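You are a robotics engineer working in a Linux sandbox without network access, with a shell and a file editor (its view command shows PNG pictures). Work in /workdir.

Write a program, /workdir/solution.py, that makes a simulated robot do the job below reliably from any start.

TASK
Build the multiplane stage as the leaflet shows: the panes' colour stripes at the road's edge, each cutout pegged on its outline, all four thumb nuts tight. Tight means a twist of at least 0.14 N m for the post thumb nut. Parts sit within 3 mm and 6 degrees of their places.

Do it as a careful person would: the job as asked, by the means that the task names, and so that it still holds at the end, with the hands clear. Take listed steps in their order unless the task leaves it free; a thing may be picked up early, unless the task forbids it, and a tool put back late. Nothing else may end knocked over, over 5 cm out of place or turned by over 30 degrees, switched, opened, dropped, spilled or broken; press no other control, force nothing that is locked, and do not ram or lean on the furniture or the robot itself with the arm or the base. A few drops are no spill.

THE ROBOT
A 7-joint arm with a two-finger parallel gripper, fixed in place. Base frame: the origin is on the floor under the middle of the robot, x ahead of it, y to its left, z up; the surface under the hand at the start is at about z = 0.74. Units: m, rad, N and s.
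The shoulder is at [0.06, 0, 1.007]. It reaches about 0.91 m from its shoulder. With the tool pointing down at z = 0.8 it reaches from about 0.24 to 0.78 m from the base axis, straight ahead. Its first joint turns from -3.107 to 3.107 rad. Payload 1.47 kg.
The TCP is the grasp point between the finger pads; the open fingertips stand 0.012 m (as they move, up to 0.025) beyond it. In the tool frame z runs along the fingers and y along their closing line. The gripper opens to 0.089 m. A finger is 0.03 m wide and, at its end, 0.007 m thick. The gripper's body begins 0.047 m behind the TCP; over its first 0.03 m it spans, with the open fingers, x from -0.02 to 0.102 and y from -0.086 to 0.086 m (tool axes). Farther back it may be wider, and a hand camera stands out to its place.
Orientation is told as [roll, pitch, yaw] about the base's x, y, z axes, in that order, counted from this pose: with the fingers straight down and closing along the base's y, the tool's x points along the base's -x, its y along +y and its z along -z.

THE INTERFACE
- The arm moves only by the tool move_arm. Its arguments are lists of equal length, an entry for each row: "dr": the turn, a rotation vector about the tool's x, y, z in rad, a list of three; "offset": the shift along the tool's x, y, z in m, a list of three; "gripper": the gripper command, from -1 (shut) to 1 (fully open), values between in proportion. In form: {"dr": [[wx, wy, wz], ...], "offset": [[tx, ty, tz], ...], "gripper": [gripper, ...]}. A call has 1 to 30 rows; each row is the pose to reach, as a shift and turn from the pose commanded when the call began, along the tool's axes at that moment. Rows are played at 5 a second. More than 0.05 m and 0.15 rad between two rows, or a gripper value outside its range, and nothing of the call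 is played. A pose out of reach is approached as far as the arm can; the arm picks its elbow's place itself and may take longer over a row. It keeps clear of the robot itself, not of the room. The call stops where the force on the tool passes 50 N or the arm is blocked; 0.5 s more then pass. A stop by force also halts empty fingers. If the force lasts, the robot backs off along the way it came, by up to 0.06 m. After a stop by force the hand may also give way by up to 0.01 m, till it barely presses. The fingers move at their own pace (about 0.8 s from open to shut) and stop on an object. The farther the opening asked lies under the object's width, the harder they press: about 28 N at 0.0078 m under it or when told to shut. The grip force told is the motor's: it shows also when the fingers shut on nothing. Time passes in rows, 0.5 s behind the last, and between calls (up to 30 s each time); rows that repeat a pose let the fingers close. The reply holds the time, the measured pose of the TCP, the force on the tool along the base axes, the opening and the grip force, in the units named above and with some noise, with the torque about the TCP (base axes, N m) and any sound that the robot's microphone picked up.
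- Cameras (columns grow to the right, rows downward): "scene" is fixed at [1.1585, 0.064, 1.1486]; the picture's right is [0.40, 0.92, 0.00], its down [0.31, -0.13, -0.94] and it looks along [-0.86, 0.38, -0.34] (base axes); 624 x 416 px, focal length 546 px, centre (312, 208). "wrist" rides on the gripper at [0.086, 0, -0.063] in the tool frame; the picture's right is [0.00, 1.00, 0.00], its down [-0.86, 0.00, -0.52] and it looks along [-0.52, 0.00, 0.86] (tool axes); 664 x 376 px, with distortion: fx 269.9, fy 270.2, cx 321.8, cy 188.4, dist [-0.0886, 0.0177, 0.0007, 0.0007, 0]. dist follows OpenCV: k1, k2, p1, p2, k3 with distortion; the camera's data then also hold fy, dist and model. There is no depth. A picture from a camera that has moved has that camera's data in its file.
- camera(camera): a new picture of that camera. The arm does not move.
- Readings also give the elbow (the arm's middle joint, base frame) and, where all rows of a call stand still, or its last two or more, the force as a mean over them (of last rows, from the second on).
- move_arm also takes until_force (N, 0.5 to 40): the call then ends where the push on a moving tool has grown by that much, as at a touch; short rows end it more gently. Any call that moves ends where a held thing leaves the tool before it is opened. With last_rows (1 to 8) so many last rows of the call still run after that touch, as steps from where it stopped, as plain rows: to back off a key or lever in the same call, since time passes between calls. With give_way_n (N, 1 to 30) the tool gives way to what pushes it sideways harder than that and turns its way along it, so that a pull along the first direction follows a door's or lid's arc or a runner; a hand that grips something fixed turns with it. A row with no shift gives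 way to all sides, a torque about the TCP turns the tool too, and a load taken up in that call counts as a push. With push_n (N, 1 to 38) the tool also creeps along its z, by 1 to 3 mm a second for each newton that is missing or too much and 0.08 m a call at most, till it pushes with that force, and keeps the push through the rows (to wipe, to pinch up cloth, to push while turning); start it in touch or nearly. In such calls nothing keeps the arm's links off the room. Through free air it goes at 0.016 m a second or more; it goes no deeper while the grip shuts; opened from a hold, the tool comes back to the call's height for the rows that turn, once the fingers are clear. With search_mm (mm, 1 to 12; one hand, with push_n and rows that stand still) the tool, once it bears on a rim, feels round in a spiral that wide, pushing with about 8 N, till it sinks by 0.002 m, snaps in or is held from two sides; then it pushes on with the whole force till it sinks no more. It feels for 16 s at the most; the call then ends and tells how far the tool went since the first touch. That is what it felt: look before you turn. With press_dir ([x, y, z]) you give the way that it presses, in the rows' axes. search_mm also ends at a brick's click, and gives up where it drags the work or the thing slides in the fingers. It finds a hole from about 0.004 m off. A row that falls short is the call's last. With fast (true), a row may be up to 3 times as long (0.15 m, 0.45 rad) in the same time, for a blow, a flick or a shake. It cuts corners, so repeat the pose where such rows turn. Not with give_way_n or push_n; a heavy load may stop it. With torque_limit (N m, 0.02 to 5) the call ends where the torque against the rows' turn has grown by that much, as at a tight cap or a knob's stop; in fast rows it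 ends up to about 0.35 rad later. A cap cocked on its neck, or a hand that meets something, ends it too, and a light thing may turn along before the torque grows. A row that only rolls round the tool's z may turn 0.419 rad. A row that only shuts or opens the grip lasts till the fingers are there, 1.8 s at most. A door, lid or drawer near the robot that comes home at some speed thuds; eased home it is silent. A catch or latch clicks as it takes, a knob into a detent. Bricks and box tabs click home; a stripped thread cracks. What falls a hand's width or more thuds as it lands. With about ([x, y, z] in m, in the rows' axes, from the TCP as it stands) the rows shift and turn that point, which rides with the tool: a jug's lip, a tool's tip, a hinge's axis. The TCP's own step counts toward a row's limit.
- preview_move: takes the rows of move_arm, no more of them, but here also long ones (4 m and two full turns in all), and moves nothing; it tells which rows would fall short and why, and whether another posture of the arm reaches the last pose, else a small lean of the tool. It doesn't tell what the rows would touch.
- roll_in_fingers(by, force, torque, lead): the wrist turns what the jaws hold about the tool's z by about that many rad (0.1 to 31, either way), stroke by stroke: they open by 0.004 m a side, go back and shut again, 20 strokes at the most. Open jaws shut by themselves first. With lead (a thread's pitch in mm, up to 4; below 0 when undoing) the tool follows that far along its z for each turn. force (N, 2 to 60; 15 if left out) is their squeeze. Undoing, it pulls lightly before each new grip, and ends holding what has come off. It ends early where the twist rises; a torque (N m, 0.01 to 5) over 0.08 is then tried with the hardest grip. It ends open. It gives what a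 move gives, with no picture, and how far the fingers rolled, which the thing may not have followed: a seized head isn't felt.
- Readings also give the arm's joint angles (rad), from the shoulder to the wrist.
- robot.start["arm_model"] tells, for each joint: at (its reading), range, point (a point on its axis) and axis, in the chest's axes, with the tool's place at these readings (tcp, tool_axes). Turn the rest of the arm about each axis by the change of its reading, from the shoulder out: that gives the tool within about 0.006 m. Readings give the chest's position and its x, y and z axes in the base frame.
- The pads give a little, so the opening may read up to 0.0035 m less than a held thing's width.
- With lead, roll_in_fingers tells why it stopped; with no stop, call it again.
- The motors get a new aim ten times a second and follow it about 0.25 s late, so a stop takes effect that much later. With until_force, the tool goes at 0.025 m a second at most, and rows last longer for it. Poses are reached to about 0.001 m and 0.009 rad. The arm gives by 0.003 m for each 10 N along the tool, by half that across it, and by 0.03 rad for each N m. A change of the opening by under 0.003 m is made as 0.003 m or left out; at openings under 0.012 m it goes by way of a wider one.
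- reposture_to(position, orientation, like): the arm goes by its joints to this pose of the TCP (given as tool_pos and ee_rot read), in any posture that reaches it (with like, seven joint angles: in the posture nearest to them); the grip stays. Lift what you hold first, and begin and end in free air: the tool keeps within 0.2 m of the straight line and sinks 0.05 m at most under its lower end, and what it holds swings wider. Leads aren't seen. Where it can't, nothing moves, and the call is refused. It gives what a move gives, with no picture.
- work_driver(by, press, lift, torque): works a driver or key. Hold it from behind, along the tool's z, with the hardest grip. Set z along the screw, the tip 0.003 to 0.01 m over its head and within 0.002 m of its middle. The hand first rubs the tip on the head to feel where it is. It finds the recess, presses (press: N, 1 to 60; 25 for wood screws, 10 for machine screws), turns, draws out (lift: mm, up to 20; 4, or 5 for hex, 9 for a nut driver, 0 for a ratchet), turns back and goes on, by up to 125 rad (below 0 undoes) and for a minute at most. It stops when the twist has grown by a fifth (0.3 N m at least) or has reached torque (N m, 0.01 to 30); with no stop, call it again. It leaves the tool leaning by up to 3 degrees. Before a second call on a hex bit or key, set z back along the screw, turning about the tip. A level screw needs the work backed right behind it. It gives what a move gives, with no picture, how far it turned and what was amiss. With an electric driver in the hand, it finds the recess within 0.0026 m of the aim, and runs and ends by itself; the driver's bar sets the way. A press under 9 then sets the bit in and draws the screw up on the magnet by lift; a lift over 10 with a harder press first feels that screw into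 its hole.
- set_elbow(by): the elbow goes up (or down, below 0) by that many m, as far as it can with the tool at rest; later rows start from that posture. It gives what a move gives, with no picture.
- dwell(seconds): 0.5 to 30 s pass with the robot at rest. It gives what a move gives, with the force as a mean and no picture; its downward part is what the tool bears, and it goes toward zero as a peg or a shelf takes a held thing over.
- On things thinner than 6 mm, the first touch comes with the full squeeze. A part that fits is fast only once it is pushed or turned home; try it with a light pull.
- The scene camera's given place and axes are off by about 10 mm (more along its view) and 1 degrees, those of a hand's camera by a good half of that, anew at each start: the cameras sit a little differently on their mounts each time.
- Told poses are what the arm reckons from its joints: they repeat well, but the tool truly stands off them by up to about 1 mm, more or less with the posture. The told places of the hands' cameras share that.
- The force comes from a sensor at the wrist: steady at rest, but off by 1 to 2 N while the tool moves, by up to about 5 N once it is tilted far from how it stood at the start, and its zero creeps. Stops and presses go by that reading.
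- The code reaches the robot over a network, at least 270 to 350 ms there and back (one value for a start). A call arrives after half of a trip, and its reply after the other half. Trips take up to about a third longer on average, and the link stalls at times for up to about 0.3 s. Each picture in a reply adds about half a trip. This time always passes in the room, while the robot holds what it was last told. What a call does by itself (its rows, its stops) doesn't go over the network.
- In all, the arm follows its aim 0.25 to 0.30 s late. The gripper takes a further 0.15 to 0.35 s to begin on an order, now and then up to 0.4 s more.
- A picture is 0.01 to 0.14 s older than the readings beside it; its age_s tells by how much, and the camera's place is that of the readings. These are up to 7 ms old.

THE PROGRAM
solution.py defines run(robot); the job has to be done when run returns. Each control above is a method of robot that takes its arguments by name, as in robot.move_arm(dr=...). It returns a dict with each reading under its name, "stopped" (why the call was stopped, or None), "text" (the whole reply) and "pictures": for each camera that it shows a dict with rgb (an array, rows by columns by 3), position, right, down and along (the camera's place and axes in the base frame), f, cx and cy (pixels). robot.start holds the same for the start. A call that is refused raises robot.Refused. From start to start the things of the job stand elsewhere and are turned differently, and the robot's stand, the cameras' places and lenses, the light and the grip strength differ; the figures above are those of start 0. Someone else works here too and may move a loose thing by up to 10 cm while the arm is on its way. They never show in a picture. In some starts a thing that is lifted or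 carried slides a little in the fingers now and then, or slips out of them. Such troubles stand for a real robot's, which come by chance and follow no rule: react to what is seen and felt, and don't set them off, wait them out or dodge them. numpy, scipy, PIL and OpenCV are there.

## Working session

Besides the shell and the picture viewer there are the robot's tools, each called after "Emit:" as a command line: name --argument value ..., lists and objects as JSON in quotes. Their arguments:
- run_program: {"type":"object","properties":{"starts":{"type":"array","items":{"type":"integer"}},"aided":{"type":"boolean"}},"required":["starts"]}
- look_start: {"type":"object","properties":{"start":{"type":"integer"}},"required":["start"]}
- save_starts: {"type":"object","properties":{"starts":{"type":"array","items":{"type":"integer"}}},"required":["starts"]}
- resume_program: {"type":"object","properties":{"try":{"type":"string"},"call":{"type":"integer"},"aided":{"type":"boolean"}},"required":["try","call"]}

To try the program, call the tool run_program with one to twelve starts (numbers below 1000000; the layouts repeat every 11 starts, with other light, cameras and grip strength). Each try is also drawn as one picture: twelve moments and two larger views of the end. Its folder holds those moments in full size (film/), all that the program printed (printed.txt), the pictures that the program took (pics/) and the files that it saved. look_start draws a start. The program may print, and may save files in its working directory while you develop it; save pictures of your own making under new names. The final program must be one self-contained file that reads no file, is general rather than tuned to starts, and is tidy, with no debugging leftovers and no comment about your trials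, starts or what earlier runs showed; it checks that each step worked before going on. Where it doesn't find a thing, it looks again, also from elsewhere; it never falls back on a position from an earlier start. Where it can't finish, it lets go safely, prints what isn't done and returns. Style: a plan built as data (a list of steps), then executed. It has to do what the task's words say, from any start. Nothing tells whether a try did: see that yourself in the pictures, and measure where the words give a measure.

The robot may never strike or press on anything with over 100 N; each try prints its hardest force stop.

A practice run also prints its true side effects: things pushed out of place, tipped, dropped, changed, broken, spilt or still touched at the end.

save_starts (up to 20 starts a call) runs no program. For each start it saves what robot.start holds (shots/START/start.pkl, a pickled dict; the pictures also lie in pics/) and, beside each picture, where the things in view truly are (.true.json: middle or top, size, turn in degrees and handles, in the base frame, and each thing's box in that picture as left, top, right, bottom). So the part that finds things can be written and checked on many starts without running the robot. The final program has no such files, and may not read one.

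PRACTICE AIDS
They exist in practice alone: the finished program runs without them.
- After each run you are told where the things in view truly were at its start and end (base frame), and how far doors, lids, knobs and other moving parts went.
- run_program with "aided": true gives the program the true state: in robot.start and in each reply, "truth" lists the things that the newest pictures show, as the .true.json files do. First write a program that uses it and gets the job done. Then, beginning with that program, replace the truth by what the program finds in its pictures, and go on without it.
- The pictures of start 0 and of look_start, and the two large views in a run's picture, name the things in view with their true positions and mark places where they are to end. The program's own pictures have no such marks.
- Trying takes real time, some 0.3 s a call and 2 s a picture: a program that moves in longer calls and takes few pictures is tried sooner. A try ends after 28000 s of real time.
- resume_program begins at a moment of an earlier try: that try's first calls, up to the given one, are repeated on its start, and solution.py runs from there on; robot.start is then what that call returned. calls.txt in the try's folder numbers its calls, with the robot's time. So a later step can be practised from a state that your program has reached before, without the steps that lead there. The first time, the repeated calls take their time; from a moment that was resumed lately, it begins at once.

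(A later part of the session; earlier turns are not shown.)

```bash
cd /workdir; ls; wc -l src/*; cat src/10_core*; cat src/20_shapes*
```

```text
dev
pics
runs
shots
solution.py
src
start0
tmp
   301 src/10_core.py
   261 src/20_shapes.py
    37 src/22_plan.py
   102 src/25_search.py
   112 src/27_judge.py
   250 src/30_arm.py
   142 src/40_world.py
   255 src/50_grips.py
   253 src/60_scout.py
   387 src/70_build.py
  2100 total
import copy
import itertools
import re
from collections import Counter, namedtuple
from contextlib import suppress
from functools import cache, cached_property

import cv2
import numpy as np
from scipy import ndimage
from scipy.spatial import ConvexHull, cKDTree
from scipy.spatial.transform import Rotation

MM = 0.001
DEG = np.pi / 180
UP = np.array([0.0, 0.0, 1.0])


# ---------------------------------------------------------------- poses (4 x 4)

def pose(xyz=(0, 0, 0), turn=(0, 0, 0)):
    """A pose from a place and a rotation vector or matrix."""
    T = np.eye(4)
    turn = np.asarray(turn, float)
    T[:3, :3] = turn if turn.ndim == 2 else cv2.Rodrigues(turn)[0]
    T[:3, 3] = xyz
    return T


def flat(x, y, z, yaw=0.0):
    return pose((x, y, z), (0, 0, yaw))


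def inv(T):
    return pose(-T[:3, :3].T @ T[:3, 3], T[:3, :3].T)


def apply(T, points):
    return np.asarray(points) @ T[:3, :3].T + T[:3, 3]


def rotvec(R):
    return Rotation.from_matrix(R[:3, :3]).as_rotvec()


def nudged(T, shift=(0, 0, 0), turn=(0, 0, 0)):
    """T shifted, and turned about its own origin, along the outer axes."""
    return pose(T[:3, 3] + shift, pose(turn=turn)[:3, :3] @ T[:3, :3])


def raised(T, by):
    return nudged(T, (0, 0, by))


def difference(A, B):
    """The shift and turn that nudge B onto A."""
    return np.r_[A[:3, 3] - B[:3, 3], rotvec(A[:3, :3] @ B[:3, :3].T)]


def wrap(angle):
    return (angle + np.pi) % (2 * np.pi) - np.pi


def yaw_of(T):
    return np.arctan2(T[1, 0] - T[0, 1], T[0, 0] + T[1, 1])


def tilt_of(T):
    return np.arccos(np.clip(T[2, 2], -1, 1))


def unit(v):
    v = np.asarray(v, float)
    return v / np.maximum(np.linalg.norm(v, axis=-1, keepdims=True), 1e-12)


# ---------------------------------------------------------------- pictures

class View:
    """A picture with its camera. `eye` is the camera's true pose in its told pose."""

    def __init__(self, picture, eye=None):
        self.image = np.asarray(picture["rgb"], np.float32)
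        axes = np.array([picture["right"], picture["down"], picture["along"]], float).T
        self.told = pose(picture["position"], Rotation.from_matrix(axes).as_matrix())
        self.eye = np.eye(4) if eye is None else eye
        self.focal = np.array([picture["f"], picture.get("fy", picture["f"])], float)
        self.centre = np.array([picture["cx"], picture["cy"]], float) - 0.5
        self.lens = np.array(picture.get("dist", np.zeros(5)), float)
        self.clear_to = np.full(self.image.shape[:2], np.inf, np.float32)

    @property
    def pose(self):
        return self.told @ self.eye

    @property
    def place(self):
        return self.pose[:3, 3]

    def project(self, points):
        """Pixels of points in the base frame; far off the picture for those behind it."""
        q = apply(inv(self.pose), points)
        depth = np.maximum(q[..., 2], 1e-4)
        x, y = np.clip(q[..., 0] / depth, -3, 3), np.clip(q[..., 1] / depth, -3, 3)
        k1, k2, p1, p2, k3 = self.lens
        r2 = x * x + y * y
        scale = 1 + r2 * (k1 + r2 * (k2 + r2 * k3))
        bent = np.stack([x * scale + 2 * p1 * x * y + p2 * (r2 + 2 * x * x),
                         y * scale + p1 * (r2 + 2 * y * y) + 2 * p2 * x * y], -1)
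        return np.where((r2 < 4)[..., None], bent * self.focal + self.centre, -999.0)

    def rays(self, pixels):
        pixels = np.asarray(pixels, float)
        K = np.array([[self.focal[0], 0, self.centre[0]], [0, self.focal[1], self.centre[1]], [0, 0, 1]])
        xy = cv2.undistortPointsIter(pixels.reshape(-1, 1, 2), K, self.lens, None, None, (3, 20, 1e-6))
        rays = np.c_[xy.reshape(-1, 2), np.ones(len(xy))] @ self.pose[:3, :3].T
        return unit(rays).reshape(pixels.shape[:-1] + (3,))

    def on_level(self, pixels, z):
        rays = self.rays(pixels)
        return self.place + rays * ((z - self.place[2]) / np.minimum(rays[..., 2], -1e-3))[..., None]

    @cached_property
    def ray_grid(self):
        rows, columns = self.clear_to.shape
        return self.rays(np.stack(np.meshgrid(np.arange(0.5, columns, 2), np.arange(0.5, rows, 2)), -1))

    def hidden_by(self, T, boxes):
        """A copy that doesn't see behind the boxes, which are given by their low and high corners in T."""
        inverse = 1 / (self.ray_grid @ T[:3, :3] + 1e-9).astype(np.float32).transpose(2, 0, 1)
        nearest = np.full(inverse.shape[1:], np.inf, np.float32)
        for corners in (boxes - apply(inv(T), self.place)).astype(np.float32):
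            a, b = corners[:, :, None, None] * inverse
            enter, leave = np.minimum(a, b).max(0), np.maximum(a, b).min(0)
            nearest = np.where((enter < leave) & (enter > 0), np.minimum(nearest, enter), nearest)
        view = copy.copy(self)
        view.clear_to = np.minimum(self.clear_to, cv2.resize(nearest, self.clear_to.shape[::-1], interpolation=cv2.INTER_NEAREST))
        return view

    def shows(self, points, pixels=None, margin=3):
        pixels = self.project(points) if pixels is None else pixels
        rows, columns = self.clear_to.shape
        u, v = np.rint(pixels[..., 0]).astype(int), np.rint(pixels[..., 1]).astype(int)
        inside = (u >= margin) & (u < columns - margin) & (v >= margin) & (v < rows - margin)
        distance = np.linalg.norm(points - self.place, axis=-1)
        return inside & (distance < self.clear_to[np.clip(v, 0, rows - 1), np.clip(u, 0, columns - 1)] + 2 * MM)

    def sample(self, pixels, image=None, how=cv2.INTER_LINEAR):
        pixels = pixels.astype(np.float32)
        return cv2.remap(self.image if image is None else image, pixels[..., 0], pixels[..., 1],
                         how, borderMode=cv2.BORDER_REPLICATE)


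# ---------------------------------------------------------------- edge models and their fit

STEP, CONTOUR, BRIGHT_LINE, DARK_INSIDE, BRIGHT_INSIDE = range(5)


def circle(x, y, radius, start=0.0, end=360.0, count=32):
    angles = np.linspace(start, end, count, endpoint=end - start < 360) * DEG
    return np.c_[x + radius * np.cos(angles), y + radius * np.sin(angles)]


def rectangle(x, y, length, width):
    return np.array([(-1, -1), (1, -1), (1, 1), (-1, 1)]) * (length / 2, width / 2) + (x, y)


def walk(corners, spacing, closed=True):
    """Evenly spaced points along a polygon, and its direction at each."""
    corners = np.asarray(corners, float)
    corners = np.vstack([corners, corners[:1]]) if closed else corners
    sides = np.diff(corners, axis=0)
    ends = np.r_[0, np.cumsum(np.linalg.norm(sides, axis=1))]
    count = max(2, round(ends[-1] / spacing))
    s = (np.arange(count) + 0.5) * ends[-1] / count
    index = np.searchsorted(ends, s) - 1
    along = unit(sides)[index]
    return corners[index] + along * (s - ends[index])[:, None], along


class Edges:
    """Points on a thing's edges. Polygons are given anticlockwise, in mm."""

    def __init__(self):
        self.point, self.along = np.zeros((0, 3)), np.zeros((0, 3))
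        self.faces, self.kind, self.weight = np.zeros((0, 2, 3)), np.zeros(0, int), np.zeros(0)

    def add(self, point, along, face_a, face_b, kind, weight):
        count = len(point)
        faces = np.stack([np.broadcast_to(f, (count, 3)) for f in (face_a, face_b)], 1)
        self.point = np.vstack([self.point, point * MM])
        self.along = np.vstack([self.along, np.broadcast_to(along, (count, 3))])
        self.faces = np.vstack([self.faces, faces])
        self.kind = np.r_[self.kind, np.full(count, kind)]
        self.weight = np.r_[self.weight, np.full(count, weight)]
        return self

    def marking(self, corners, z, kind=STEP, closed=True, spacing=2.0, weight=1.0, face=UP):
        """Something printed on, or cut into, a level face."""
        xy, along = walk(corners, spacing, closed)
        return self.add(np.c_[xy, np.full(len(xy), z)], np.c_[along, np.zeros(len(xy))], face, face, kind, weight)

    def uprights(self, xy, heights, face_a, face_b, kind, weight):
        """The corners of a prism or, as CONTOUR, the lines along which a round one may stand out."""
        for z in heights:
            self.add(np.c_[xy, np.full(len(xy), z)], UP, face_a, face_b, kind, weight)
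        return self

    def prism(self, corners, foot, top, spacing=2.0, foot_weight=0.3):
        xy, along = walk(corners, spacing)
        along = np.c_[along, np.zeros(len(xy))]
        outward = np.cross(along, UP)
        self.add(np.c_[xy, np.full(len(xy), top)], along, UP, outward, STEP, 1.0)
        return self.add(np.c_[xy, np.full(len(xy), foot)], along, -UP, outward, STEP, foot_weight)

    def seen(self, T, view):
        """Which points a view shows, their pixels, and the picture's direction across the edge."""
        points = apply(T, self.point)
        sight = unit(apply(inv(T), view.place) - self.point)
        pixels = view.project(points)
        facing = np.einsum("nij,nj->ni", self.faces, sight).max(1)
        facing = np.where(self.kind == CONTOUR, np.abs(facing) < 0.2, facing > 0.25)
        index = np.flatnonzero(facing & (np.abs((self.along * sight).sum(1)) < 0.87) & view.shows(points, pixels))
        ahead = view.project(points[index] + 0.3 * MM * self.along[index] @ T[:3, :3].T)
        along = unit(ahead - pixels[index])
        return index, pixels[index], np.c_[-along[:, 1], along[:, 0]]


def feel_edges(view, pixels, outward, kind, reach):
    """For each point, the shift in pixels to its likeliest edge, and that edge's contrast."""
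    steps = np.arange(-2 * reach - 5, 2 * reach + 6) * 0.5
    along = outward[:, ::-1] * (1, -1)
    line = pixels[:, None] + steps[None, :, None] * outward[:, None]
    profile = sum(view.sample(line + side * along[:, None], how=cv2.INTER_CUBIC) for side in (-1, 0, 1)) / 3
    profile = ndimage.gaussian_filter1d(profile, 0.8, axis=1)
    slope = profile[:, 4:-2] - profile[:, 2:-4]
    ridge = profile[:, 3:-3] - np.maximum(profile[:, 6:], profile[:, :-6])
    bump = profile[:, 3:-3] - (profile[:, 6:] + profile[:, :-6]) / 2
    kind = kind[:, None]
    response = np.select(
        [kind == BRIGHT_LINE, kind == DARK_INSIDE, kind == BRIGHT_INSIDE],
        [bump.mean(2) * (ridge.mean(2) > -0.3 * bump.mean(2)), slope.mean(2), -slope.mean(2)],
        np.sqrt((slope ** 2).mean(2)))
    response = np.maximum(response, 0)
    steps = steps[4:-4]
    left, middle, right = response[:, :-2], response[:, 1:-1], response[:, 2:]
    merit = np.sqrt(middle) * (middle >= left) * (middle > right) * np.exp(-0.7 * (steps / reach) ** 2)
    rows, best = np.arange(len(merit)), merit.argmax(1)
    a, b, c = left[rows, best], middle[rows, best], right[rows, best]
    shift = steps[best] + 0.25 * np.clip((a - c) / np.minimum(a - 2 * b + c, -1e-6), -1, 1)
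    return shift, b * (merit[rows, best] > 0)


class Fit:
    """A fitted pose: `score` is the share of the edges in view that lie on edges of the pictures."""

    def __init__(self, T, score, count, spread):
        self.T, self.score, self.count, self.spread = T, score, count, spread


def fit_edges(edges, T, views, sigma, reaches=(6, 4, 3, 2, 2), prior=None, axes=np.eye(3), eye_sigma=None):
    """Moves the pose T till the edges lie on those of the views. `sigma` tells how far, along and
    about the axes, it may well be from the prior. Each of several views may be a little off its
    told place. With eye_sigma the camera's mount is fitted too."""
    prior, count = T if prior is None else prior, len(views)
    slack = np.zeros((count, 3))
    stiffness = np.diag(1 / np.r_[sigma, eye_sigma or [1e-6] * 6, [0.5 * MM if count > 1 else 1e-6] * (3 * count)] ** 2)
    stiffness[:6, :6] = np.kron(np.eye(2), axes) @ stiffness[:6, :6] @ np.kron(np.eye(2), axes.T)
    for reach in reaches:
        rows, shifts, trusts, weights = [], [], [], []
        for k, view in enumerate(views):
            seeming = nudged(T, slack[k])
            index, pixels, outward = edges.seen(seeming, view)
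            if len(index) < 3:
                continue
            shift, contrast = feel_edges(view, pixels, outward, edges.kind[index], reach)
            points = apply(seeming, edges.point[index])
            push = ((view.project(points[:, None] + 1e-5 * np.eye(3)) - pixels[:, None]) @ outward[..., None])[..., 0] / 1e-5
            row = np.zeros((len(index), len(stiffness)))
            row[:, :3] = row[:, 12 + 3 * k:15 + 3 * k] = push
            row[:, 3:6] = np.cross(points - seeming[:3, 3], push)
            if eye_sigma:
                row[:, 6:12] = -np.c_[push, np.cross(points - view.place, push)] @ np.kron(np.eye(2), view.pose[:3, :3])
            rows.append(row)
            shifts.append(shift)
            trusts.append(contrast ** 2 / (contrast ** 2 + 5.0 ** 2))
            weights.append(edges.weight[index])
        if not rows:
            return Fit(T, 0.0, 0, np.asarray(sigma, float))
        J, shift, trust, weight = (np.concatenate(a) for a in (rows, shifts, trusts, weights))
        offset = np.r_[difference(T, prior), difference(views[0].eye, np.eye(4)) * bool(eye_sigma), slack.ravel()]
        step = np.zeros(len(offset))
        for width in np.array([1.0, 0.6, 0.4, 0.3]) * reach:
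            w = weight * trust / (1 + ((shift - J @ step) / width) ** 2) ** 2 / reach ** 2
            information = J.T @ (J * w[:, None]) + stiffness
            step = np.linalg.solve(information, J.T @ (w * shift) - stiffness @ offset)
        T, slack = nudged(T, step[:3], step[3:6]), slack + step[12:].reshape(-1, 3)
        if eye_sigma:
            views[0].eye[:] = views[0].eye @ pose(step[6:9], step[9:12])
    agreement = trust * np.exp(-0.5 * ((shift - J @ step) / 0.6) ** 2)
    return Fit(T, weight @ agreement / weight.sum(), weight.sum(), np.sqrt(np.diag(np.linalg.inv(information)))[:6])


# ---------------------------------------------------------------- the kit (mm)
# A part's frame lies in the middle of its upper face; the stage's y points from the road to the sky.

TABLE_Z = 0.740
MAT_THICKNESS, PLATE_THICKNESS, PANE_THICKNESS = 9.0, 10.0, 3.0
MAT_Z = TABLE_Z + MAT_THICKNESS * MM
POST_X, POST_Y, POST_HEIGHT = 74.0, 48.0, 88.0
CUTOUT_THICKNESS, PEG_LENGTH = 8.0, 6.0
GRIP_X, GRIP_WIDTH, GRIP_LENGTH, GRIP_HEIGHT = 97.0, 12.0, 34.0, 13.0
NUT_RADIUS, NUT_HEIGHT, BOSS_RADIUS = 10.15, 13.0, 6.4


def inside(corners, spacing, margin=0.0):
    """A grid of points within a polygon, at least `margin` from its rim."""
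    corners = np.asarray(corners, np.float32)
    axes = [np.arange(-(size // spacing) / 2, (size // spacing) / 2 + 0.1) * spacing + middle for size, middle
            in zip(np.ptp(corners, axis=0) - 2 * margin, (corners.min(0) + corners.max(0)) / 2)]
    return np.array([(x, y) for x in axes[0] for y in axes[1]
                     if cv2.pointPolygonTest(corners, (float(x), float(y)), True) >= margin - 1e-3])


def scattered(corners, count):
    """So many points, spread over a polygon and clear of its rim."""
    area = cv2.contourArea(np.asarray(corners, np.float32))
    points = inside(corners, np.sqrt(area / count) / 3, margin=min(2.5, np.ptp(corners, axis=0).min() / 2.2))
    chosen = [points[0]]
    while len(chosen) < count:
        chosen.append(points[np.linalg.norm(points[:, None] - chosen, axis=2).min(1).argmax()])
    return np.array(chosen)


def at_height(xy, z):
    return np.c_[xy, np.full(len(xy), z)] * MM


def shell(corners, foot, top, spacing=4.0):
    """Points over the surface of a prism."""
    rim = walk(corners, spacing)[0]
    levels = np.linspace(foot, top, int((top - foot) // (2 * spacing)) + 2)
    return np.vstack([at_height(inside(corners, spacing), z) for z in ([top, foot] if top - foot > 5 else [top])]
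                     + [at_height(rim, z) for z in levels])


def patch(colour, corners, z, count, face=UP):
    """Spots of a colour on a level face, as (colour, point, normal)."""
    return [(colour, point, face) for point in at_height(scattered(corners, count), z)]


def coat(colour, corners, foot, top, spacing):
    """Spots of a colour on the sides and the underside of a prism."""
    xy, along = walk(corners, spacing)
    outward = np.cross(np.c_[along, np.zeros(len(xy))], UP)
    return list(zip(itertools.repeat(colour), at_height(xy, (foot + top) / 2), outward)) + patch(colour, corners, foot, 14, -UP)


def slanted(tilts, azimuths=range(0, 360, 30)):
    """The directions of a part that point down when it is tilted so far towards these of its sides."""
    return [np.array([np.sin(t * DEG) * np.cos(a * DEG), np.sin(t * DEG) * np.sin(a * DEG), -np.cos(t * DEG)])
            for t in tilts for a in azimuths]


def priced(cost, downs):
    return [(cost, down) for down in downs]


def turned_over(thickness):
    return pose((0, 0, -thickness * MM), (0, np.pi, 0))


# A mark stands out from the points beside it, or else from all round it, for eyes within a cone about its normal.
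Mark = namedtuple("Mark", "point normal cone beside", defaults=[None])
Handle = namedtuple("Handle", "point axis width cost")


class Grasp:
    """Fingers closing along `angle` on a width, about a point, with the tips `depth` under the top."""

    def __init__(self, x, y, z, angle, width, depth, cost=0.0):
        self.point, self.angle = np.array([x, y, z]) * MM, angle * DEG
        self.width, self.depth, self.cost = width * MM, depth * MM, cost

    def handle(self, z):
        return Handle(self.point + z * MM * UP, np.array([np.cos(self.angle), np.sin(self.angle), 0]), self.width, self.cost / 3)


class Shape:
    """A kind of part: its edges, its body, its coloured spots, and its grasps from above. `folds`
    tells at how many yaws it looks the same, and `boxes` hold what can't be seen through.

    For a part that has fallen: it may lie with any of `downs` pointing down, of which `face_up`
    leave its face on top. Its `marks` tell a pose from its look-alike `twins`. Held by one of its
    `handles`, it can be turned and let go with one of the `rests` down, each at a cost."""

    def __init__(self, name, kind, height, edges, body, spots, grasps, folds=1):
        self.name, self.kind, self.height = name, kind, height * MM
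        self.edges, self.body, self.grasps, self.folds = edges, body, grasps, folds
        self.spot_colours, self.spots, self.spot_normals = map(np.array, zip(*spots))
        self.radius = np.linalg.norm(body[:, :2], axis=1).max()
        self.hides_pegs = kind == "cutout" and folds > 1
        self.bounds = self.boxes = np.array([[body.min(0), body.max(0)]])
        self.hull = body[ConvexHull(body).vertices]
        self.face_up = self.downs = [-UP]
        self.marks, self.twins, self.handles, self.rests = [], [], [], []

    def middle(self, T):
        return apply(T, self.bounds[0].mean(0))

    def upper_spots(self, T):
        """The places and colours of the spots that look up at this pose."""
        upper = self.spot_normals @ T[2, :3] > 0.55
        return apply(T, self.spots[upper]), self.spot_colours[upper]

    def lying(self, down):
        """The pose in which the shape rests on the plane z = 0 with this of its directions down."""
        T = pose(turn=unit(np.cross(down, -UP) + (0, 1e-9, 0)) * np.arccos(np.clip(-down[2], -1, 1)))
        return raised(T, -apply(T, self.hull)[:, 2].min())


def base_shape():
    x = np.linspace(-63, 63, 43)
    edges = Edges().marking(np.c_[x, -13.85 + 4.1 * np.sin((x + 15.1) * 2 * np.pi / 101.4)], 0, closed=False)
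    edges.marking([(-63, -25.4), (63, -25.4)], 0, closed=False, spacing=3)
    edges.marking([(65.1, -23), (65.1, 58.2), (-65.1, 58.2), (-65.1, -23)], 0, closed=False, spacing=3)
    for middle in np.arange(-2, 3) * 26.1 - 0.55:
        edges.marking([(middle - 6, -47.3), (middle + 6, -47.3)], 0, BRIGHT_LINE, closed=False)
        for side in (-1, 1):
            end = middle + side * 7.3
            edges.marking([(end, -47.3 - side * 0.3), (end, -47.3 + side * 0.3)], 0, BRIGHT_INSIDE, closed=False)
    plate = rectangle(0, 0, 169.6, 119.6)
    edges.marking(plate, 0, spacing=4, weight=0.4)
    posts = [shell(circle(sx * POST_X, sy * POST_Y, 3, count=8), 0, POST_HEIGHT, 3) for sx in (-1, 1) for sy in (-1, 1)]
    spots = (patch("sky", rectangle(0, 28, 124, 54), 0, 16) + patch("hill", rectangle(0, -21, 124, 6), 0, 6)
             + patch("road", rectangle(0, -36, 124, 14), 0, 6) + patch("mat", rectangle(0, -74, 170, 12), 0, 6))
    return Shape("base", "base", PLATE_THICKNESS, edges, np.vstack(posts + [shell(plate, -PLATE_THICKNESS, 0)]), spots, [])


def riser_shape(name, colour, height):
    bar, holes = rectangle(0, 0, 18, 118), [(0, -POST_Y), (0, POST_Y)]
    edges, signs = Edges().prism(bar, -height, 0, spacing=3), np.c_[np.sign(bar), np.zeros(4)]
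    edges.uprights(bar, np.arange(-height + 1.5, 0, 3), signs * (1, 0, 0), signs * (0, 1, 0), STEP, 0.5)
    spots = patch(colour, rectangle(0, 0, 16, 84), 0, 14) + coat(colour, bar, -height, 0, 6)
    for hole in holes:
        edges.marking(circle(*hole, 3.8), 0, DARK_INSIDE, spacing=1.2)
        edges.marking(circle(*hole, 3.8)[::-1], -height, DARK_INSIDE, spacing=1.2, face=-UP)
        spots += patch("hole", circle(*hole, 3), 0, 2)
    grasps = [Grasp(0, y, 0, 0, 18, 13, abs(y) / 15) for y in (0, -12, 12, -24, 24, -36, 36, -48, 48)]
    shape = Shape(name, "riser", height, edges, shell(bar, -height, 0), spots, grasps, folds=2)
    shape.downs = [-UP] + slanted([90], [0, 90]) + slanted([25], [0, 90]) + slanted([65], [0])
    shape.marks = [Mark(point, face, 0.45) for z, face in ((-0.5, UP), (0.5 - height, -UP)) for point in at_height(holes, z)]
    middle = flat(0, 0, -height / 2 * MM)
    shape.twins = [middle @ pose(turn=(0, turn * DEG, 0)) @ inv(middle) for turn in (90, -90)]
    shape.handles = [Handle(np.array([0, y, -height / 2]) * MM, axis, width * MM, 0.0) for y in (0, -20, 20, -36, 36, -48, 48)
                     for axis, width in ((np.array([1.0, 0, 0]), 18), (UP, height))]
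    shape.rests = priced(0, [UP, -UP]) + priced(5, slanted([90], [90, 270]))
    return shape


def cutout_shape(name, colour, outline, pegs, grasps, sides, face=None, prints=(), folds=1):
    """`sides` are the directions of the sides on which it can stand, `face` is the part of its outline that has its colour."""
    outline, pegs, height = np.asarray(outline, float), np.asarray(pegs, float), CUTOUT_THICKNESS + PEG_LENGTH
    edges = Edges().prism(outline, -CUTOUT_THICKNESS, 0, spacing=1.5, foot_weight=0.7)
    for corners, closed in prints:
        edges.marking(corners, 0, closed=closed, spacing=1.5)
    body = np.vstack([shell(outline, -CUTOUT_THICKNESS, 0, 3), at_height(pegs, -height), at_height(pegs, 3 - height)])
    spots = patch(colour, outline if face is None else face, 0, 20) + coat(colour, outline, -CUTOUT_THICKNESS, 0, 3)
    shape = Shape(name, "cutout", height, edges, body, spots,
                  [Grasp(x, y, 0, angle, width, 6, cost) for x, y, angle, width, cost in grasps], folds)
    shape.outline, shape.pegs = outline, pegs
    tipped = [slanted([np.arctan2(PEG_LENGTH, (side * (outline[:, 1] - pegs[0, 1])).max()) / DEG], [90 * side])[0] for side in (-1, 1)]
    shape.face_up = [-UP] + tipped
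    shape.downs = shape.face_up + [UP] + slanted([90], sides) + slanted([50, 130], [0] if folds > 1 else range(0, 360, 90))
    shape.marks = ([Mark(point, -UP, 0.0) for point in at_height(pegs, PEG_LENGTH / 2 - height)]
                   + [Mark(np.r_[np.mean(corners, axis=0), 0] * MM, UP, 0.6) for corners, closed in prints if closed])
    shape.twins = [turned_over(CUTOUT_THICKNESS)]
    shape.handles = [grasp.handle(-5.3) for grasp in shape.grasps]
    if shape.hides_pegs:
        shape.twins = [T @ flat(0, 0, 0, yaw * DEG) for T in shape.twins + [np.eye(4)] for yaw in range(0, 180, 15)]
        sides = range(0, 360, 15)
    else:
        rim, along = walk(outline, 12)
        shape.handles += [Handle(point, UP, CUTOUT_THICKNESS * MM, 1.0)
                          for point in at_height(rim + 4 * along[:, ::-1] * (-1, 1), -CUTOUT_THICKNESS / 2)]
    shape.rests = (priced(0, tipped) + priced(0.3, [-UP]) + priced(0.5, slanted([20])) + priced(1.2, slanted([40]))
                   + priced(2, slanted([55])) + priced(3, slanted([65])) + priced(5, slanted([78], sides)) + priced(6, slanted([90], sides)))
    return shape


def pane_shape(name, colour, outlines):
    edges, body, spots = Edges(), [shell(rectangle(0, 0, 208, 120), -PANE_THICKNESS, 0)], []
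    for side in (-1, 1):
        grip = rectangle(side * GRIP_X, 0, GRIP_WIDTH, GRIP_LENGTH)
        edges.prism(grip, 0, GRIP_HEIGHT, spacing=2.5, foot_weight=0.5)
        body.append(shell(grip, 0, GRIP_HEIGHT))
        spots += patch(colour, grip, GRIP_HEIGHT, 8)
    stripe = rectangle(0, -56, 52, 3.6)
    edges.marking(stripe, 0, spacing=2.5)
    for shape, place in outlines:
        edges.marking(shape.outline + place, 0, BRIGHT_LINE, spacing=2.5)
    grasps = [Grasp(side * GRIP_X, 0, GRIP_HEIGHT, 0, GRIP_WIDTH, 11.5) for side in (-1, 1)]
    shape = Shape(name, "pane", PANE_THICKNESS, edges, np.vstack(body), spots + patch(colour, stripe, 0, 5), grasps)
    shape.boxes = np.array([[grip.min(0), grip.max(0)] for grip in body[1:]])
    return shape


def nut_shape():
    """A knurled wheel with a boss under it."""
    rim, boss, outward = circle(0, 0, NUT_RADIUS), circle(0, 0, BOSS_RADIUS, count=18), np.c_[circle(0, 0, 1, count=18), np.zeros(18)]
    edges = Edges().prism(circle(0, 0, 9.9), -10.4, -0.2, spacing=2, foot_weight=0.4)
    edges.marking(circle(0, 0, 3.1), 0, DARK_INSIDE, spacing=0.8)
    edges.marking(circle(0, 0, 3.1)[::-1], -NUT_HEIGHT, DARK_INSIDE, spacing=0.8, face=-UP)
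    edges.uprights(9.9 * outward[:, :2], (-2, -5, -8), outward, outward, CONTOUR, 0.8)
    edges.add(np.c_[boss, np.full(18, -NUT_HEIGHT)], np.cross(UP, outward), *[unit(outward - 0.7 * UP)] * 2, STEP, 0.8)
    spots = patch("brass", rim, 0, 12) + patch("hole", circle(0, 0, 2), 0, 2) + coat("brass", rim, -10, 0, 2)
    grasps = [Grasp(0, 0, 0, angle, 2 * NUT_RADIUS, 7) for angle in range(0, 180, 15)]
    body = np.vstack([shell(rim, -10, 0, 3), shell(boss, -NUT_HEIGHT, -10, 3)])
    shape = Shape("thumb nut", "nut", NUT_HEIGHT, edges, body, spots, grasps, folds=0)
    shape.downs = [-UP] + slanted([90], [90])
    shape.marks = [Mark((BOSS_RADIUS * out - 11.5 * UP) * MM, unit(out - UP), 0.9, np.array([2.2 * out + 1.5 * UP, -1.8 * out - 1.5 * UP]) * MM)
                   for out in outward]
    shape.twins = [turned_over(10), turned_over(NUT_HEIGHT)]
    shape.handles = [grasp.handle(-5) for grasp in grasps]
    shape.rests = priced(0, [-UP]) + sum((priced(cost, slanted([tilt], range(0, 360, 15))) for cost, tilt in ((1, 12), (2.5, 24), (6, 90))), [])
    return shape


def kit():
    disc, crown = circle(0, 0, 16), circle(0, 7, 17)
    tree = np.vstack([circle(0, 7, 17, -76.4, 256.4), [(-4, -24), (4, -24)]])
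    cloud = np.vstack([circle(14, -3.5, 10, -90, 105, 14), circle(0, 0.9, 12.6, 34, 146, 10),
                       circle(-14, -3.5, 10, 75, 270, 14)])
    house = [(-18, -23), (18, -23), (18, 5.7), (0, 23), (-18, 5.7)]
    house_prints = [(rectangle(side * 10.1, -2.3, 7.5, 7.7), True) for side in (-1, 1)] + [
        ([(3.8, -22), (3.8, -9.6), (-3.8, -9.6), (-3.8, -22)], False), ([(-16, 5.7), (16, 5.7)], False)]
    ramp = [(-23, -14), (23, -14), (23, 14), (13.1, 14), (-23, -8.9)]
    cat = [(-16.6, -24), (15.4, -24), (17.5, 4.5), (1.5, 24), (-17.5, 24)]
    shapes = [
        base_shape(), nut_shape(),
        riser_shape("tall riser", "wood", 30), riser_shape("medium riser", "brown", 24),
        riser_shape("low riser", "black", 18),
        cutout_shape("sun", "yellow", disc, [(-8, 0), (8, 0)], [(0, 0, angle, 32, 0) for angle in range(0, 180, 15)], [90], folds=2),
        cutout_shape("cloud", "white", cloud, [(-11, -3.5), (11, -3.5)], [(0, 0, 90, 27, 0), (0, -3.5, 0, 48, 1)], [-90, 62, 118]),
        cutout_shape("tree", "green", tree, [(-9, 7), (9, 7)],
                     [(0, 7, angle, 34, abs(angle) / 40) for angle in (0, -15, 15, -28, 28)] + [(0, 0, 90, 48, 1)],
                     [-26, -90, -154, 90], crown, [(circle(0, 7, 17, 259, 281, 3), False)]),
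        cutout_shape("house", "red", house, [(-10, -6.5), (10, -6.5)], [(0, -6.5, 0, 36, 0), (0, 0, 90, 46, 1)],
                     [-90, 0, 46, 134, 180], rectangle(0, -8.6, 36, 28.7), house_prints),
        cutout_shape("ramp", "orange", ramp, [(-11.7, -7), (11.7, -7)], [(15, 0, 90, 28, 0), (0, -11, 0, 46, 0.5)], [-90, 0, 122]),
        cutout_shape("cat", "cream", cat, [(-9.5, -10.5), (9, -10.5)], [(-3, 0, 90, 48, 0), (0.2, -3, 1, 34.6, 0.3)], [-90, -4, 39, 90, 181])]
    shapes = {shape.name: shape for shape in shapes}
    for colour, outlines in OUTLINES.items():
        name = f"{colour} pane"
        shapes[name] = pane_shape(name, colour, [(shapes[cutout], place) for cutout, place in outlines.items()])
    return shapes


OUTLINES = {"blue": {"sun": (36.0, 32.4), "cloud": (-29.7, 31.0)},
            "green": {"tree": (40.0, -0.4), "house": (-38.0, 3.7)},
            "purple": {"ramp": (31.0, -35.2), "cat": (-15.3, -18.2)}}
SHAPES = kit()
```

```bash
cd /workdir; cat src/22_plan* src/25_search* src/27_judge*
```

```text
# ---------------------------------------------------------------- the plan (mm)
# Each step names a part and the place of its upper face on the stage, in the leaflet's order.

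Step = namedtuple("Step", "part x y z")
PLAN = [
    Step("tall riser", POST_X, 0, 30),
    Step("tall riser", -POST_X, 0, 30),
    Step("blue pane", 0, 0, 33),
    Step("sun", *OUTLINES["blue"]["sun"], 41),
    Step("cloud", *OUTLINES["blue"]["cloud"], 41),
    Step("medium riser", POST_X, 0, 57),
    Step("medium riser", -POST_X, 0, 57),
    Step("green pane", 0, 0, 60),
    Step("tree", *OUTLINES["green"]["tree"], 68),
    Step("house", *OUTLINES["green"]["house"], 68),
    Step("low riser", POST_X, 0, 78),
    Step("low riser", -POST_X, 0, 78),
    Step("purple pane", 0, 0, 81),
    Step("ramp", *OUTLINES["purple"]["ramp"], 89),
    Step("cat", *OUTLINES["purple"]["cat"], 89),
    Step("thumb nut", -POST_X, -POST_Y, 94),
    Step("thumb nut", POST_X, POST_Y, 94),
    Step("thumb nut", -POST_X, POST_Y, 94),
    Step("thumb nut", POST_X, -POST_Y, 94),
]


def seat_of(step):
    return flat(step.x * MM, step.y * MM, step.z * MM)


def entry_of(step):
    """How far over its seat a part meets the posts or the pane."""
    shape = SHAPES[step.part]
    return PEG_LENGTH * MM if shape.kind == "cutout" else (POST_HEIGHT - step.z) * MM + shape.height


# ---------------------------------------------------------------- searching pictures

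PALETTE = {
    "sky": [(185, 218, 238), (215, 235, 248)], "hill": [(179, 201, 154)], "road": [(156, 155, 156)],
    "mat": [(97, 127, 110)], "hole": [(20, 14, 6), (48, 42, 34)],
    "wood": [(223, 186, 139)], "brown": [(144, 107, 84)], "black": [(62, 61, 61), (98, 96, 96)],
    "yellow": [(245, 215, 62), (200, 170, 38), (240, 232, 128)],
    "white": [(241, 241, 236)], "green": [(92, 154, 96), (56, 118, 52)], "red": [(195, 69, 64), (160, 42, 40)],
    "orange": [(237, 145, 71), (205, 112, 36)], "cream": [(236, 226, 204)], "blue": [(62, 108, 178), (100, 135, 180)],
    "purple": [(132, 90, 171)], "brass": [(125, 100, 38), (198, 160, 68), (240, 222, 125), (245, 243, 210)]}
CELL, LEVEL, DIRECTIONS = 3 * MM, 6 * MM, 8


def likeness(rgb, colour):
    """How well pixels match a colour, from 0 to 1; hue counts for more than brightness."""
    logs = np.log(np.maximum(rgb, 0) + 20)
    best = 0
    for sample in np.log(np.array(PALETTE[colour], np.float32) + 20):
        offset = logs - sample
        brightness = offset.mean(-1)
        hue = ((offset - brightness[..., None]) ** 2).sum(-1) / (0.075 + 0.13 * np.linalg.norm(sample - sample.mean())) ** 2
        best = np.maximum(best, np.exp(-0.5 * (hue + (brightness / 0.27) ** 2)))
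    return best


class Chart:
    """A level rectangle about a frame, each place as the most upright view shows it. Its layers
    tell where there is each colour and each direction of edge."""

    def __init__(self, views, frame, size):
        x, y = ((np.arange(round(side / CELL)) + 0.5) * CELL - side / 2 for side in size)
        self.points = apply(frame, np.stack(np.broadcast_arrays(x[None], y[:, None], 0.0), -1))
        picture, upright = np.zeros((3 * len(y), 3 * len(x), 3), np.float32), np.zeros((len(y), len(x)))
        for view in views:
            pixels = view.project(self.points)
            sight = view.place - self.points
            merit = view.shows(self.points, pixels, margin=6) * sight[..., 2] ** 2 / (sight ** 2).sum(-1) ** 1.25
            better = np.kron(merit > upright, np.ones((3, 3), bool))
            picture[better] = view.sample(cv2.resize(pixels, None, fx=3, fy=3))[better]
            upright = np.maximum(upright, merit)
        picture = cv2.GaussianBlur(picture, (0, 0), 0.6)
        self.colours, self.shown = picture[1::3, 1::3].copy(), upright > 0
        roots = np.sqrt(np.maximum(picture, 0))
        dx, dy = (cv2.Sobel(roots, cv2.CV_32F, *order) / 8 for order in ((1, 0), (0, 1)))
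        cosine, sine, power = (dx * dx - dy * dy).mean(2), 2 * (dx * dy).mean(2), (dx * dx + dy * dy).mean(2)
        self.layers = {}
        for k in range(DIRECTIONS):
            angle = 2 * np.pi * k / DIRECTIONS
            across = np.maximum(-(cosine * np.cos(angle) + sine * np.sin(angle)) / (power + 1e-9), 0)
            response = (across ** 2 * power / (power + 0.22 ** 2)).astype(np.float32)
            self.layers[k] = (255 * self.shown * cv2.dilate(response, np.ones((4, 4)))[1::3, 1::3]).astype(np.uint16)

    def layer(self, key):
        if key not in self.layers:
            self.layers[key] = (255 * self.shown * likeness(self.colours, key)).astype(np.uint16)
        return self.layers[key]


class Search:
    """Looks for shapes in some views, within a rectangle about a frame."""

    def __init__(self, views, frame, size):
        self.views, self.frame, self.size, self.charts = views, frame, size, {}

    def chart(self, z):
        level = round(z / LEVEL)
        if level not in self.charts:
            self.charts[level] = Chart(self.views, flat(*self.frame[:2, 3], level * LEVEL, yaw_of(self.frame)), self.size)
        return self.charts[level]

    def mean(self, points, keys, z, yaw, border):
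        """For each place of a template, the mean of the layers under its points."""
        rows, columns = np.array(self.chart(z + points[0, 2]).shown.shape) - 2 * border
        total = np.zeros((rows, columns), np.uint16)
        cells = np.rint(apply(flat(0, 0, 0, yaw), points)[:, :2] / CELL).astype(int) + border
        for (i, j), height, key in zip(cells.tolist(), points[:, 2].tolist(), keys):
            total += self.chart(z + height).layer(key)[j:j + rows, i:i + columns]
        return total * np.float32(1 / (255 * len(points)))

    def find(self, shape, down, ground, count):
        """The likeliest places of a shape that lies on this ground with this of its directions down, as (score, pose)."""
        lying, edges = shape.lying(down), shape.edges
        along, upward = edges.along @ lying[:3, :3].T, (edges.faces @ -down).max(1)
        upper = np.flatnonzero(np.where(edges.kind == CONTOUR, np.abs(upward) < 0.2, upward > 0.7) & (np.abs(along[:, 2]) < 0.7))
        upper = upper[::int(np.ceil(len(upper) / 70))]
        points, along = apply(lying, edges.point[upper]), along[upper]
        spots, colours = shape.upper_spots(lying)
        radius = np.linalg.norm(np.vstack([points, spots])[:, :2], axis=1).max()
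        border = int(radius / CELL) + 2
        folds = shape.folds if abs(down[2]) > 0.99 else 1
        span = 2 * np.pi / folds if folds else 0
        best, best_yaw = 0, 0
        for yaw in np.linspace(0, span, int(span * radius / (1.3 * CELL)) + 1, endpoint=False):
            directions = np.rint((np.arctan2(along[:, 1], along[:, 0]) + yaw) * DIRECTIONS / np.pi).astype(int) % DIRECTIONS
            score = self.mean(points, directions.tolist(), ground, yaw, border) * self.mean(spots, colours.tolist(), ground, yaw, border)
            best_yaw, best = np.where(score > best, yaw, best_yaw), np.maximum(score, best)
        peaks = np.argwhere((best == ndimage.maximum_filter(best, 7)) & (best > 0.04))
        peaks = sorted(map(tuple, peaks), key=lambda peak: -best[peak])[:count]
        places = self.chart(ground + points[0, 2]).points[border:, border:]
        return [(best[peak], flat(*places[peak][:2], ground, best_yaw[peak] + yaw_of(self.frame)) @ lying) for peak in peaks]


# ---------------------------------------------------------------- judging what is seen

CLEAR, DOUBTFUL, FAINT = 0.55, 0.36, 0.2
FALLEN = 0.75


def best_views(views, point, count):
    """Those of the views that show the point best."""
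    views = [view for view in views if view.shows(point[None])[0]]
    return sorted(views, key=lambda view: np.linalg.norm((view.place - point) * (1, 1, 0.6)))[:count]


def colour_match(shape, T, views):
    """How well the shape's spots have their colours at this pose, from 0 to 1."""
    (points, colours), matches = shape.upper_spots(T), []
    for view in views if len(points) else []:
        pixels = view.project(points)
        rgb, shown = view.sample(pixels[None])[0], view.shows(points, pixels)
        matches += [likeness(rgb[shown & (colours == colour)], colour) for colour in set(colours)]
    matches = np.concatenate(matches) if matches else []
    return np.mean(matches) if len(matches) > 3 else 0.0


def marks_seen(shape, T, views):
    """How plainly the views show the marks that face them at this pose, from -1 to 1; 0 where none does."""
    play, evidence = MM * np.array([(0, 0, 0), (1, 0, 0), (-1, 0, 0), (0, 1, 0), (0, -1, 0)]), []
    for view, mark in itertools.product(views, shape.marks):
        middles = apply(T, mark.point + play)
        if unit(view.place - middles[0]) @ T[:3, :3] @ mark.normal > mark.cone and view.shows(middles[:1])[0]:
            beside = circle(0, 0, 6 * MM, count=8) @ view.pose[:3, :2].T if mark.beside is None else mark.beside @ T[:3, :3].T
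            logs = np.log(view.sample(view.project(middles[:, None] + np.vstack([np.zeros(3), beside]))) + 20)
            contrast = np.linalg.norm(logs[:, 1:] - logs[:, :1], axis=2).min(1).max()
            evidence.append(contrast ** 2 / (contrast ** 2 + 0.14 ** 2))
    return 2 * np.mean(evidence) - 1 if evidence else 0.0


def sighting(shape, guess, views, sigma=(6 * MM,) * 3 + (0.25,) * 3, reaches=(7, 5, 4, 3, 2, 2)):
    """Fits a shape that lies near the guess; the fit's `merit` takes in its colours too."""
    fit = fit_edges(shape.edges, guess, views, sigma, reaches)
    in_view = min(1.0, fit.count / (0.2 * shape.edges.weight.sum()))
    fit.merit = fit.score * np.sqrt(colour_match(shape, fit.T, views)) * in_view
    return fit


def examine(shape, guess, views, tries):
    """The best fit of a shape about a guess. Till it is a clear one, it is shaken and fitted anew."""
    views, chance = best_views(views, guess[:3, 3], 3), np.random.default_rng(len(views))
    fits, turn = [sighting(shape, guess, views)], min(0.25, 6 * MM / shape.radius)
    for k in range(tries):
        fits = sorted(fits, key=lambda fit: -fit.merit)[:3]
        if fits[0].merit > CLEAR + 0.12 or fits[0].merit > CLEAR and k > tries / 4:
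            break
        shaken = nudged(fits[k % len(fits)].T, chance.normal(0, 4 * MM, 3), chance.normal(0, turn, 3))
        fits.append(sighting(shape, shaken, views))
    return max(fits, key=lambda fit: fit.merit)


def overlaps(shape, T, parts):
    """Whether a shape at this pose would take up the room of any of the parts."""
    spots = shape.upper_spots(T)[0]
    return any(np.mean(cKDTree(apply(part.T, part.shape.spots)).query(spots)[0] < 6 * MM) > 0.4 for part in parts
               if len(spots) and np.linalg.norm(part.T[:3, 3] - T[:3, 3]) < shape.radius + part.shape.radius)


def likely_places(search, shape, downs, grounds, count):
    places = [place for down in downs for ground in grounds for place in search.find(shape, down, ground, count)]
    return [T for _, T in sorted(places, key=lambda place: -place[0])]


def candidates(search, shape, downs, grounds, is_free):
    """Yields fits of a shape at free poses: the clear ones as they come, then the others, the best first."""
    places, unclear = likely_places(search, shape, downs, grounds, 10), []
    for count, tries in ((50, 4), (12, 30)):
        for T in itertools.islice(filter(is_free, places), count):
            fit = examine(shape, T, search.views, tries)
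            if fit.merit > CLEAR and is_free(fit.T):
                yield fit
            else:
                unclear.append(fit)
        places = [fit.T for fit in sorted(unclear, key=lambda fit: -fit.merit)]
    for fit in sorted(unclear, key=lambda fit: -fit.merit):
        if fit.merit > FAINT and is_free(fit.T):
            yield fit


def scrutinise(search, shape, guess, grounds, is_free):
    """The best fit, in any posture, of a shape that close views show about a guess."""
    def best(fits, count):
        fits = sorted((fit for fit in fits if is_free(fit.T)), key=lambda fit: -fit.merit * (1 + 0.25 * marks_seen(shape, fit.T, views)))
        return [fit for k, fit in enumerate(fits) if k == 0 or np.abs(difference(fit.T, fits[k - 1].T) / (2 * MM, 2 * MM, 2 * MM, 0.1, 0.1, 0.1)).max() > 1][:count]

    views = search.views
    places = [guess] + list(itertools.islice(filter(is_free, likely_places(search, shape, shape.downs, grounds, 2)), 30))
    fits = best([sighting(shape, T, views) for T in places], 5)
    fits = best([examine(shape, fit.T, views, 20) for fit in fits], 2)
    fits = best(fits + [sighting(shape, fit.T @ twin, views) for fit in fits for twin in shape.twins], 1)
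    return fits[0] if fits else None


def resting(shape, T):
    """A fitted pose without a tilt that is only noise. A riser is the same either way up, and
    round parts get the axis that they are tipped about as their x."""
    if shape.kind == "riser" and T[2, 2] < 0:
        T = T @ turned_over(shape.height / MM)
    if tilt_of(T) < (0.2 if shape.kind == "nut" else 0.04):
        return flat(*T[:3, 3], yaw_of(T))
    if (shape.hides_pegs or shape.kind == "nut") and 0.2 < tilt_of(T) < np.pi - 0.2:
        axis = np.cross(UP, T[:3, 2]) @ T[:3, :3]
        return T @ flat(0, 0, 0, wrap(2 * np.arctan2(axis[1], axis[0])) / 2)
    return T
```

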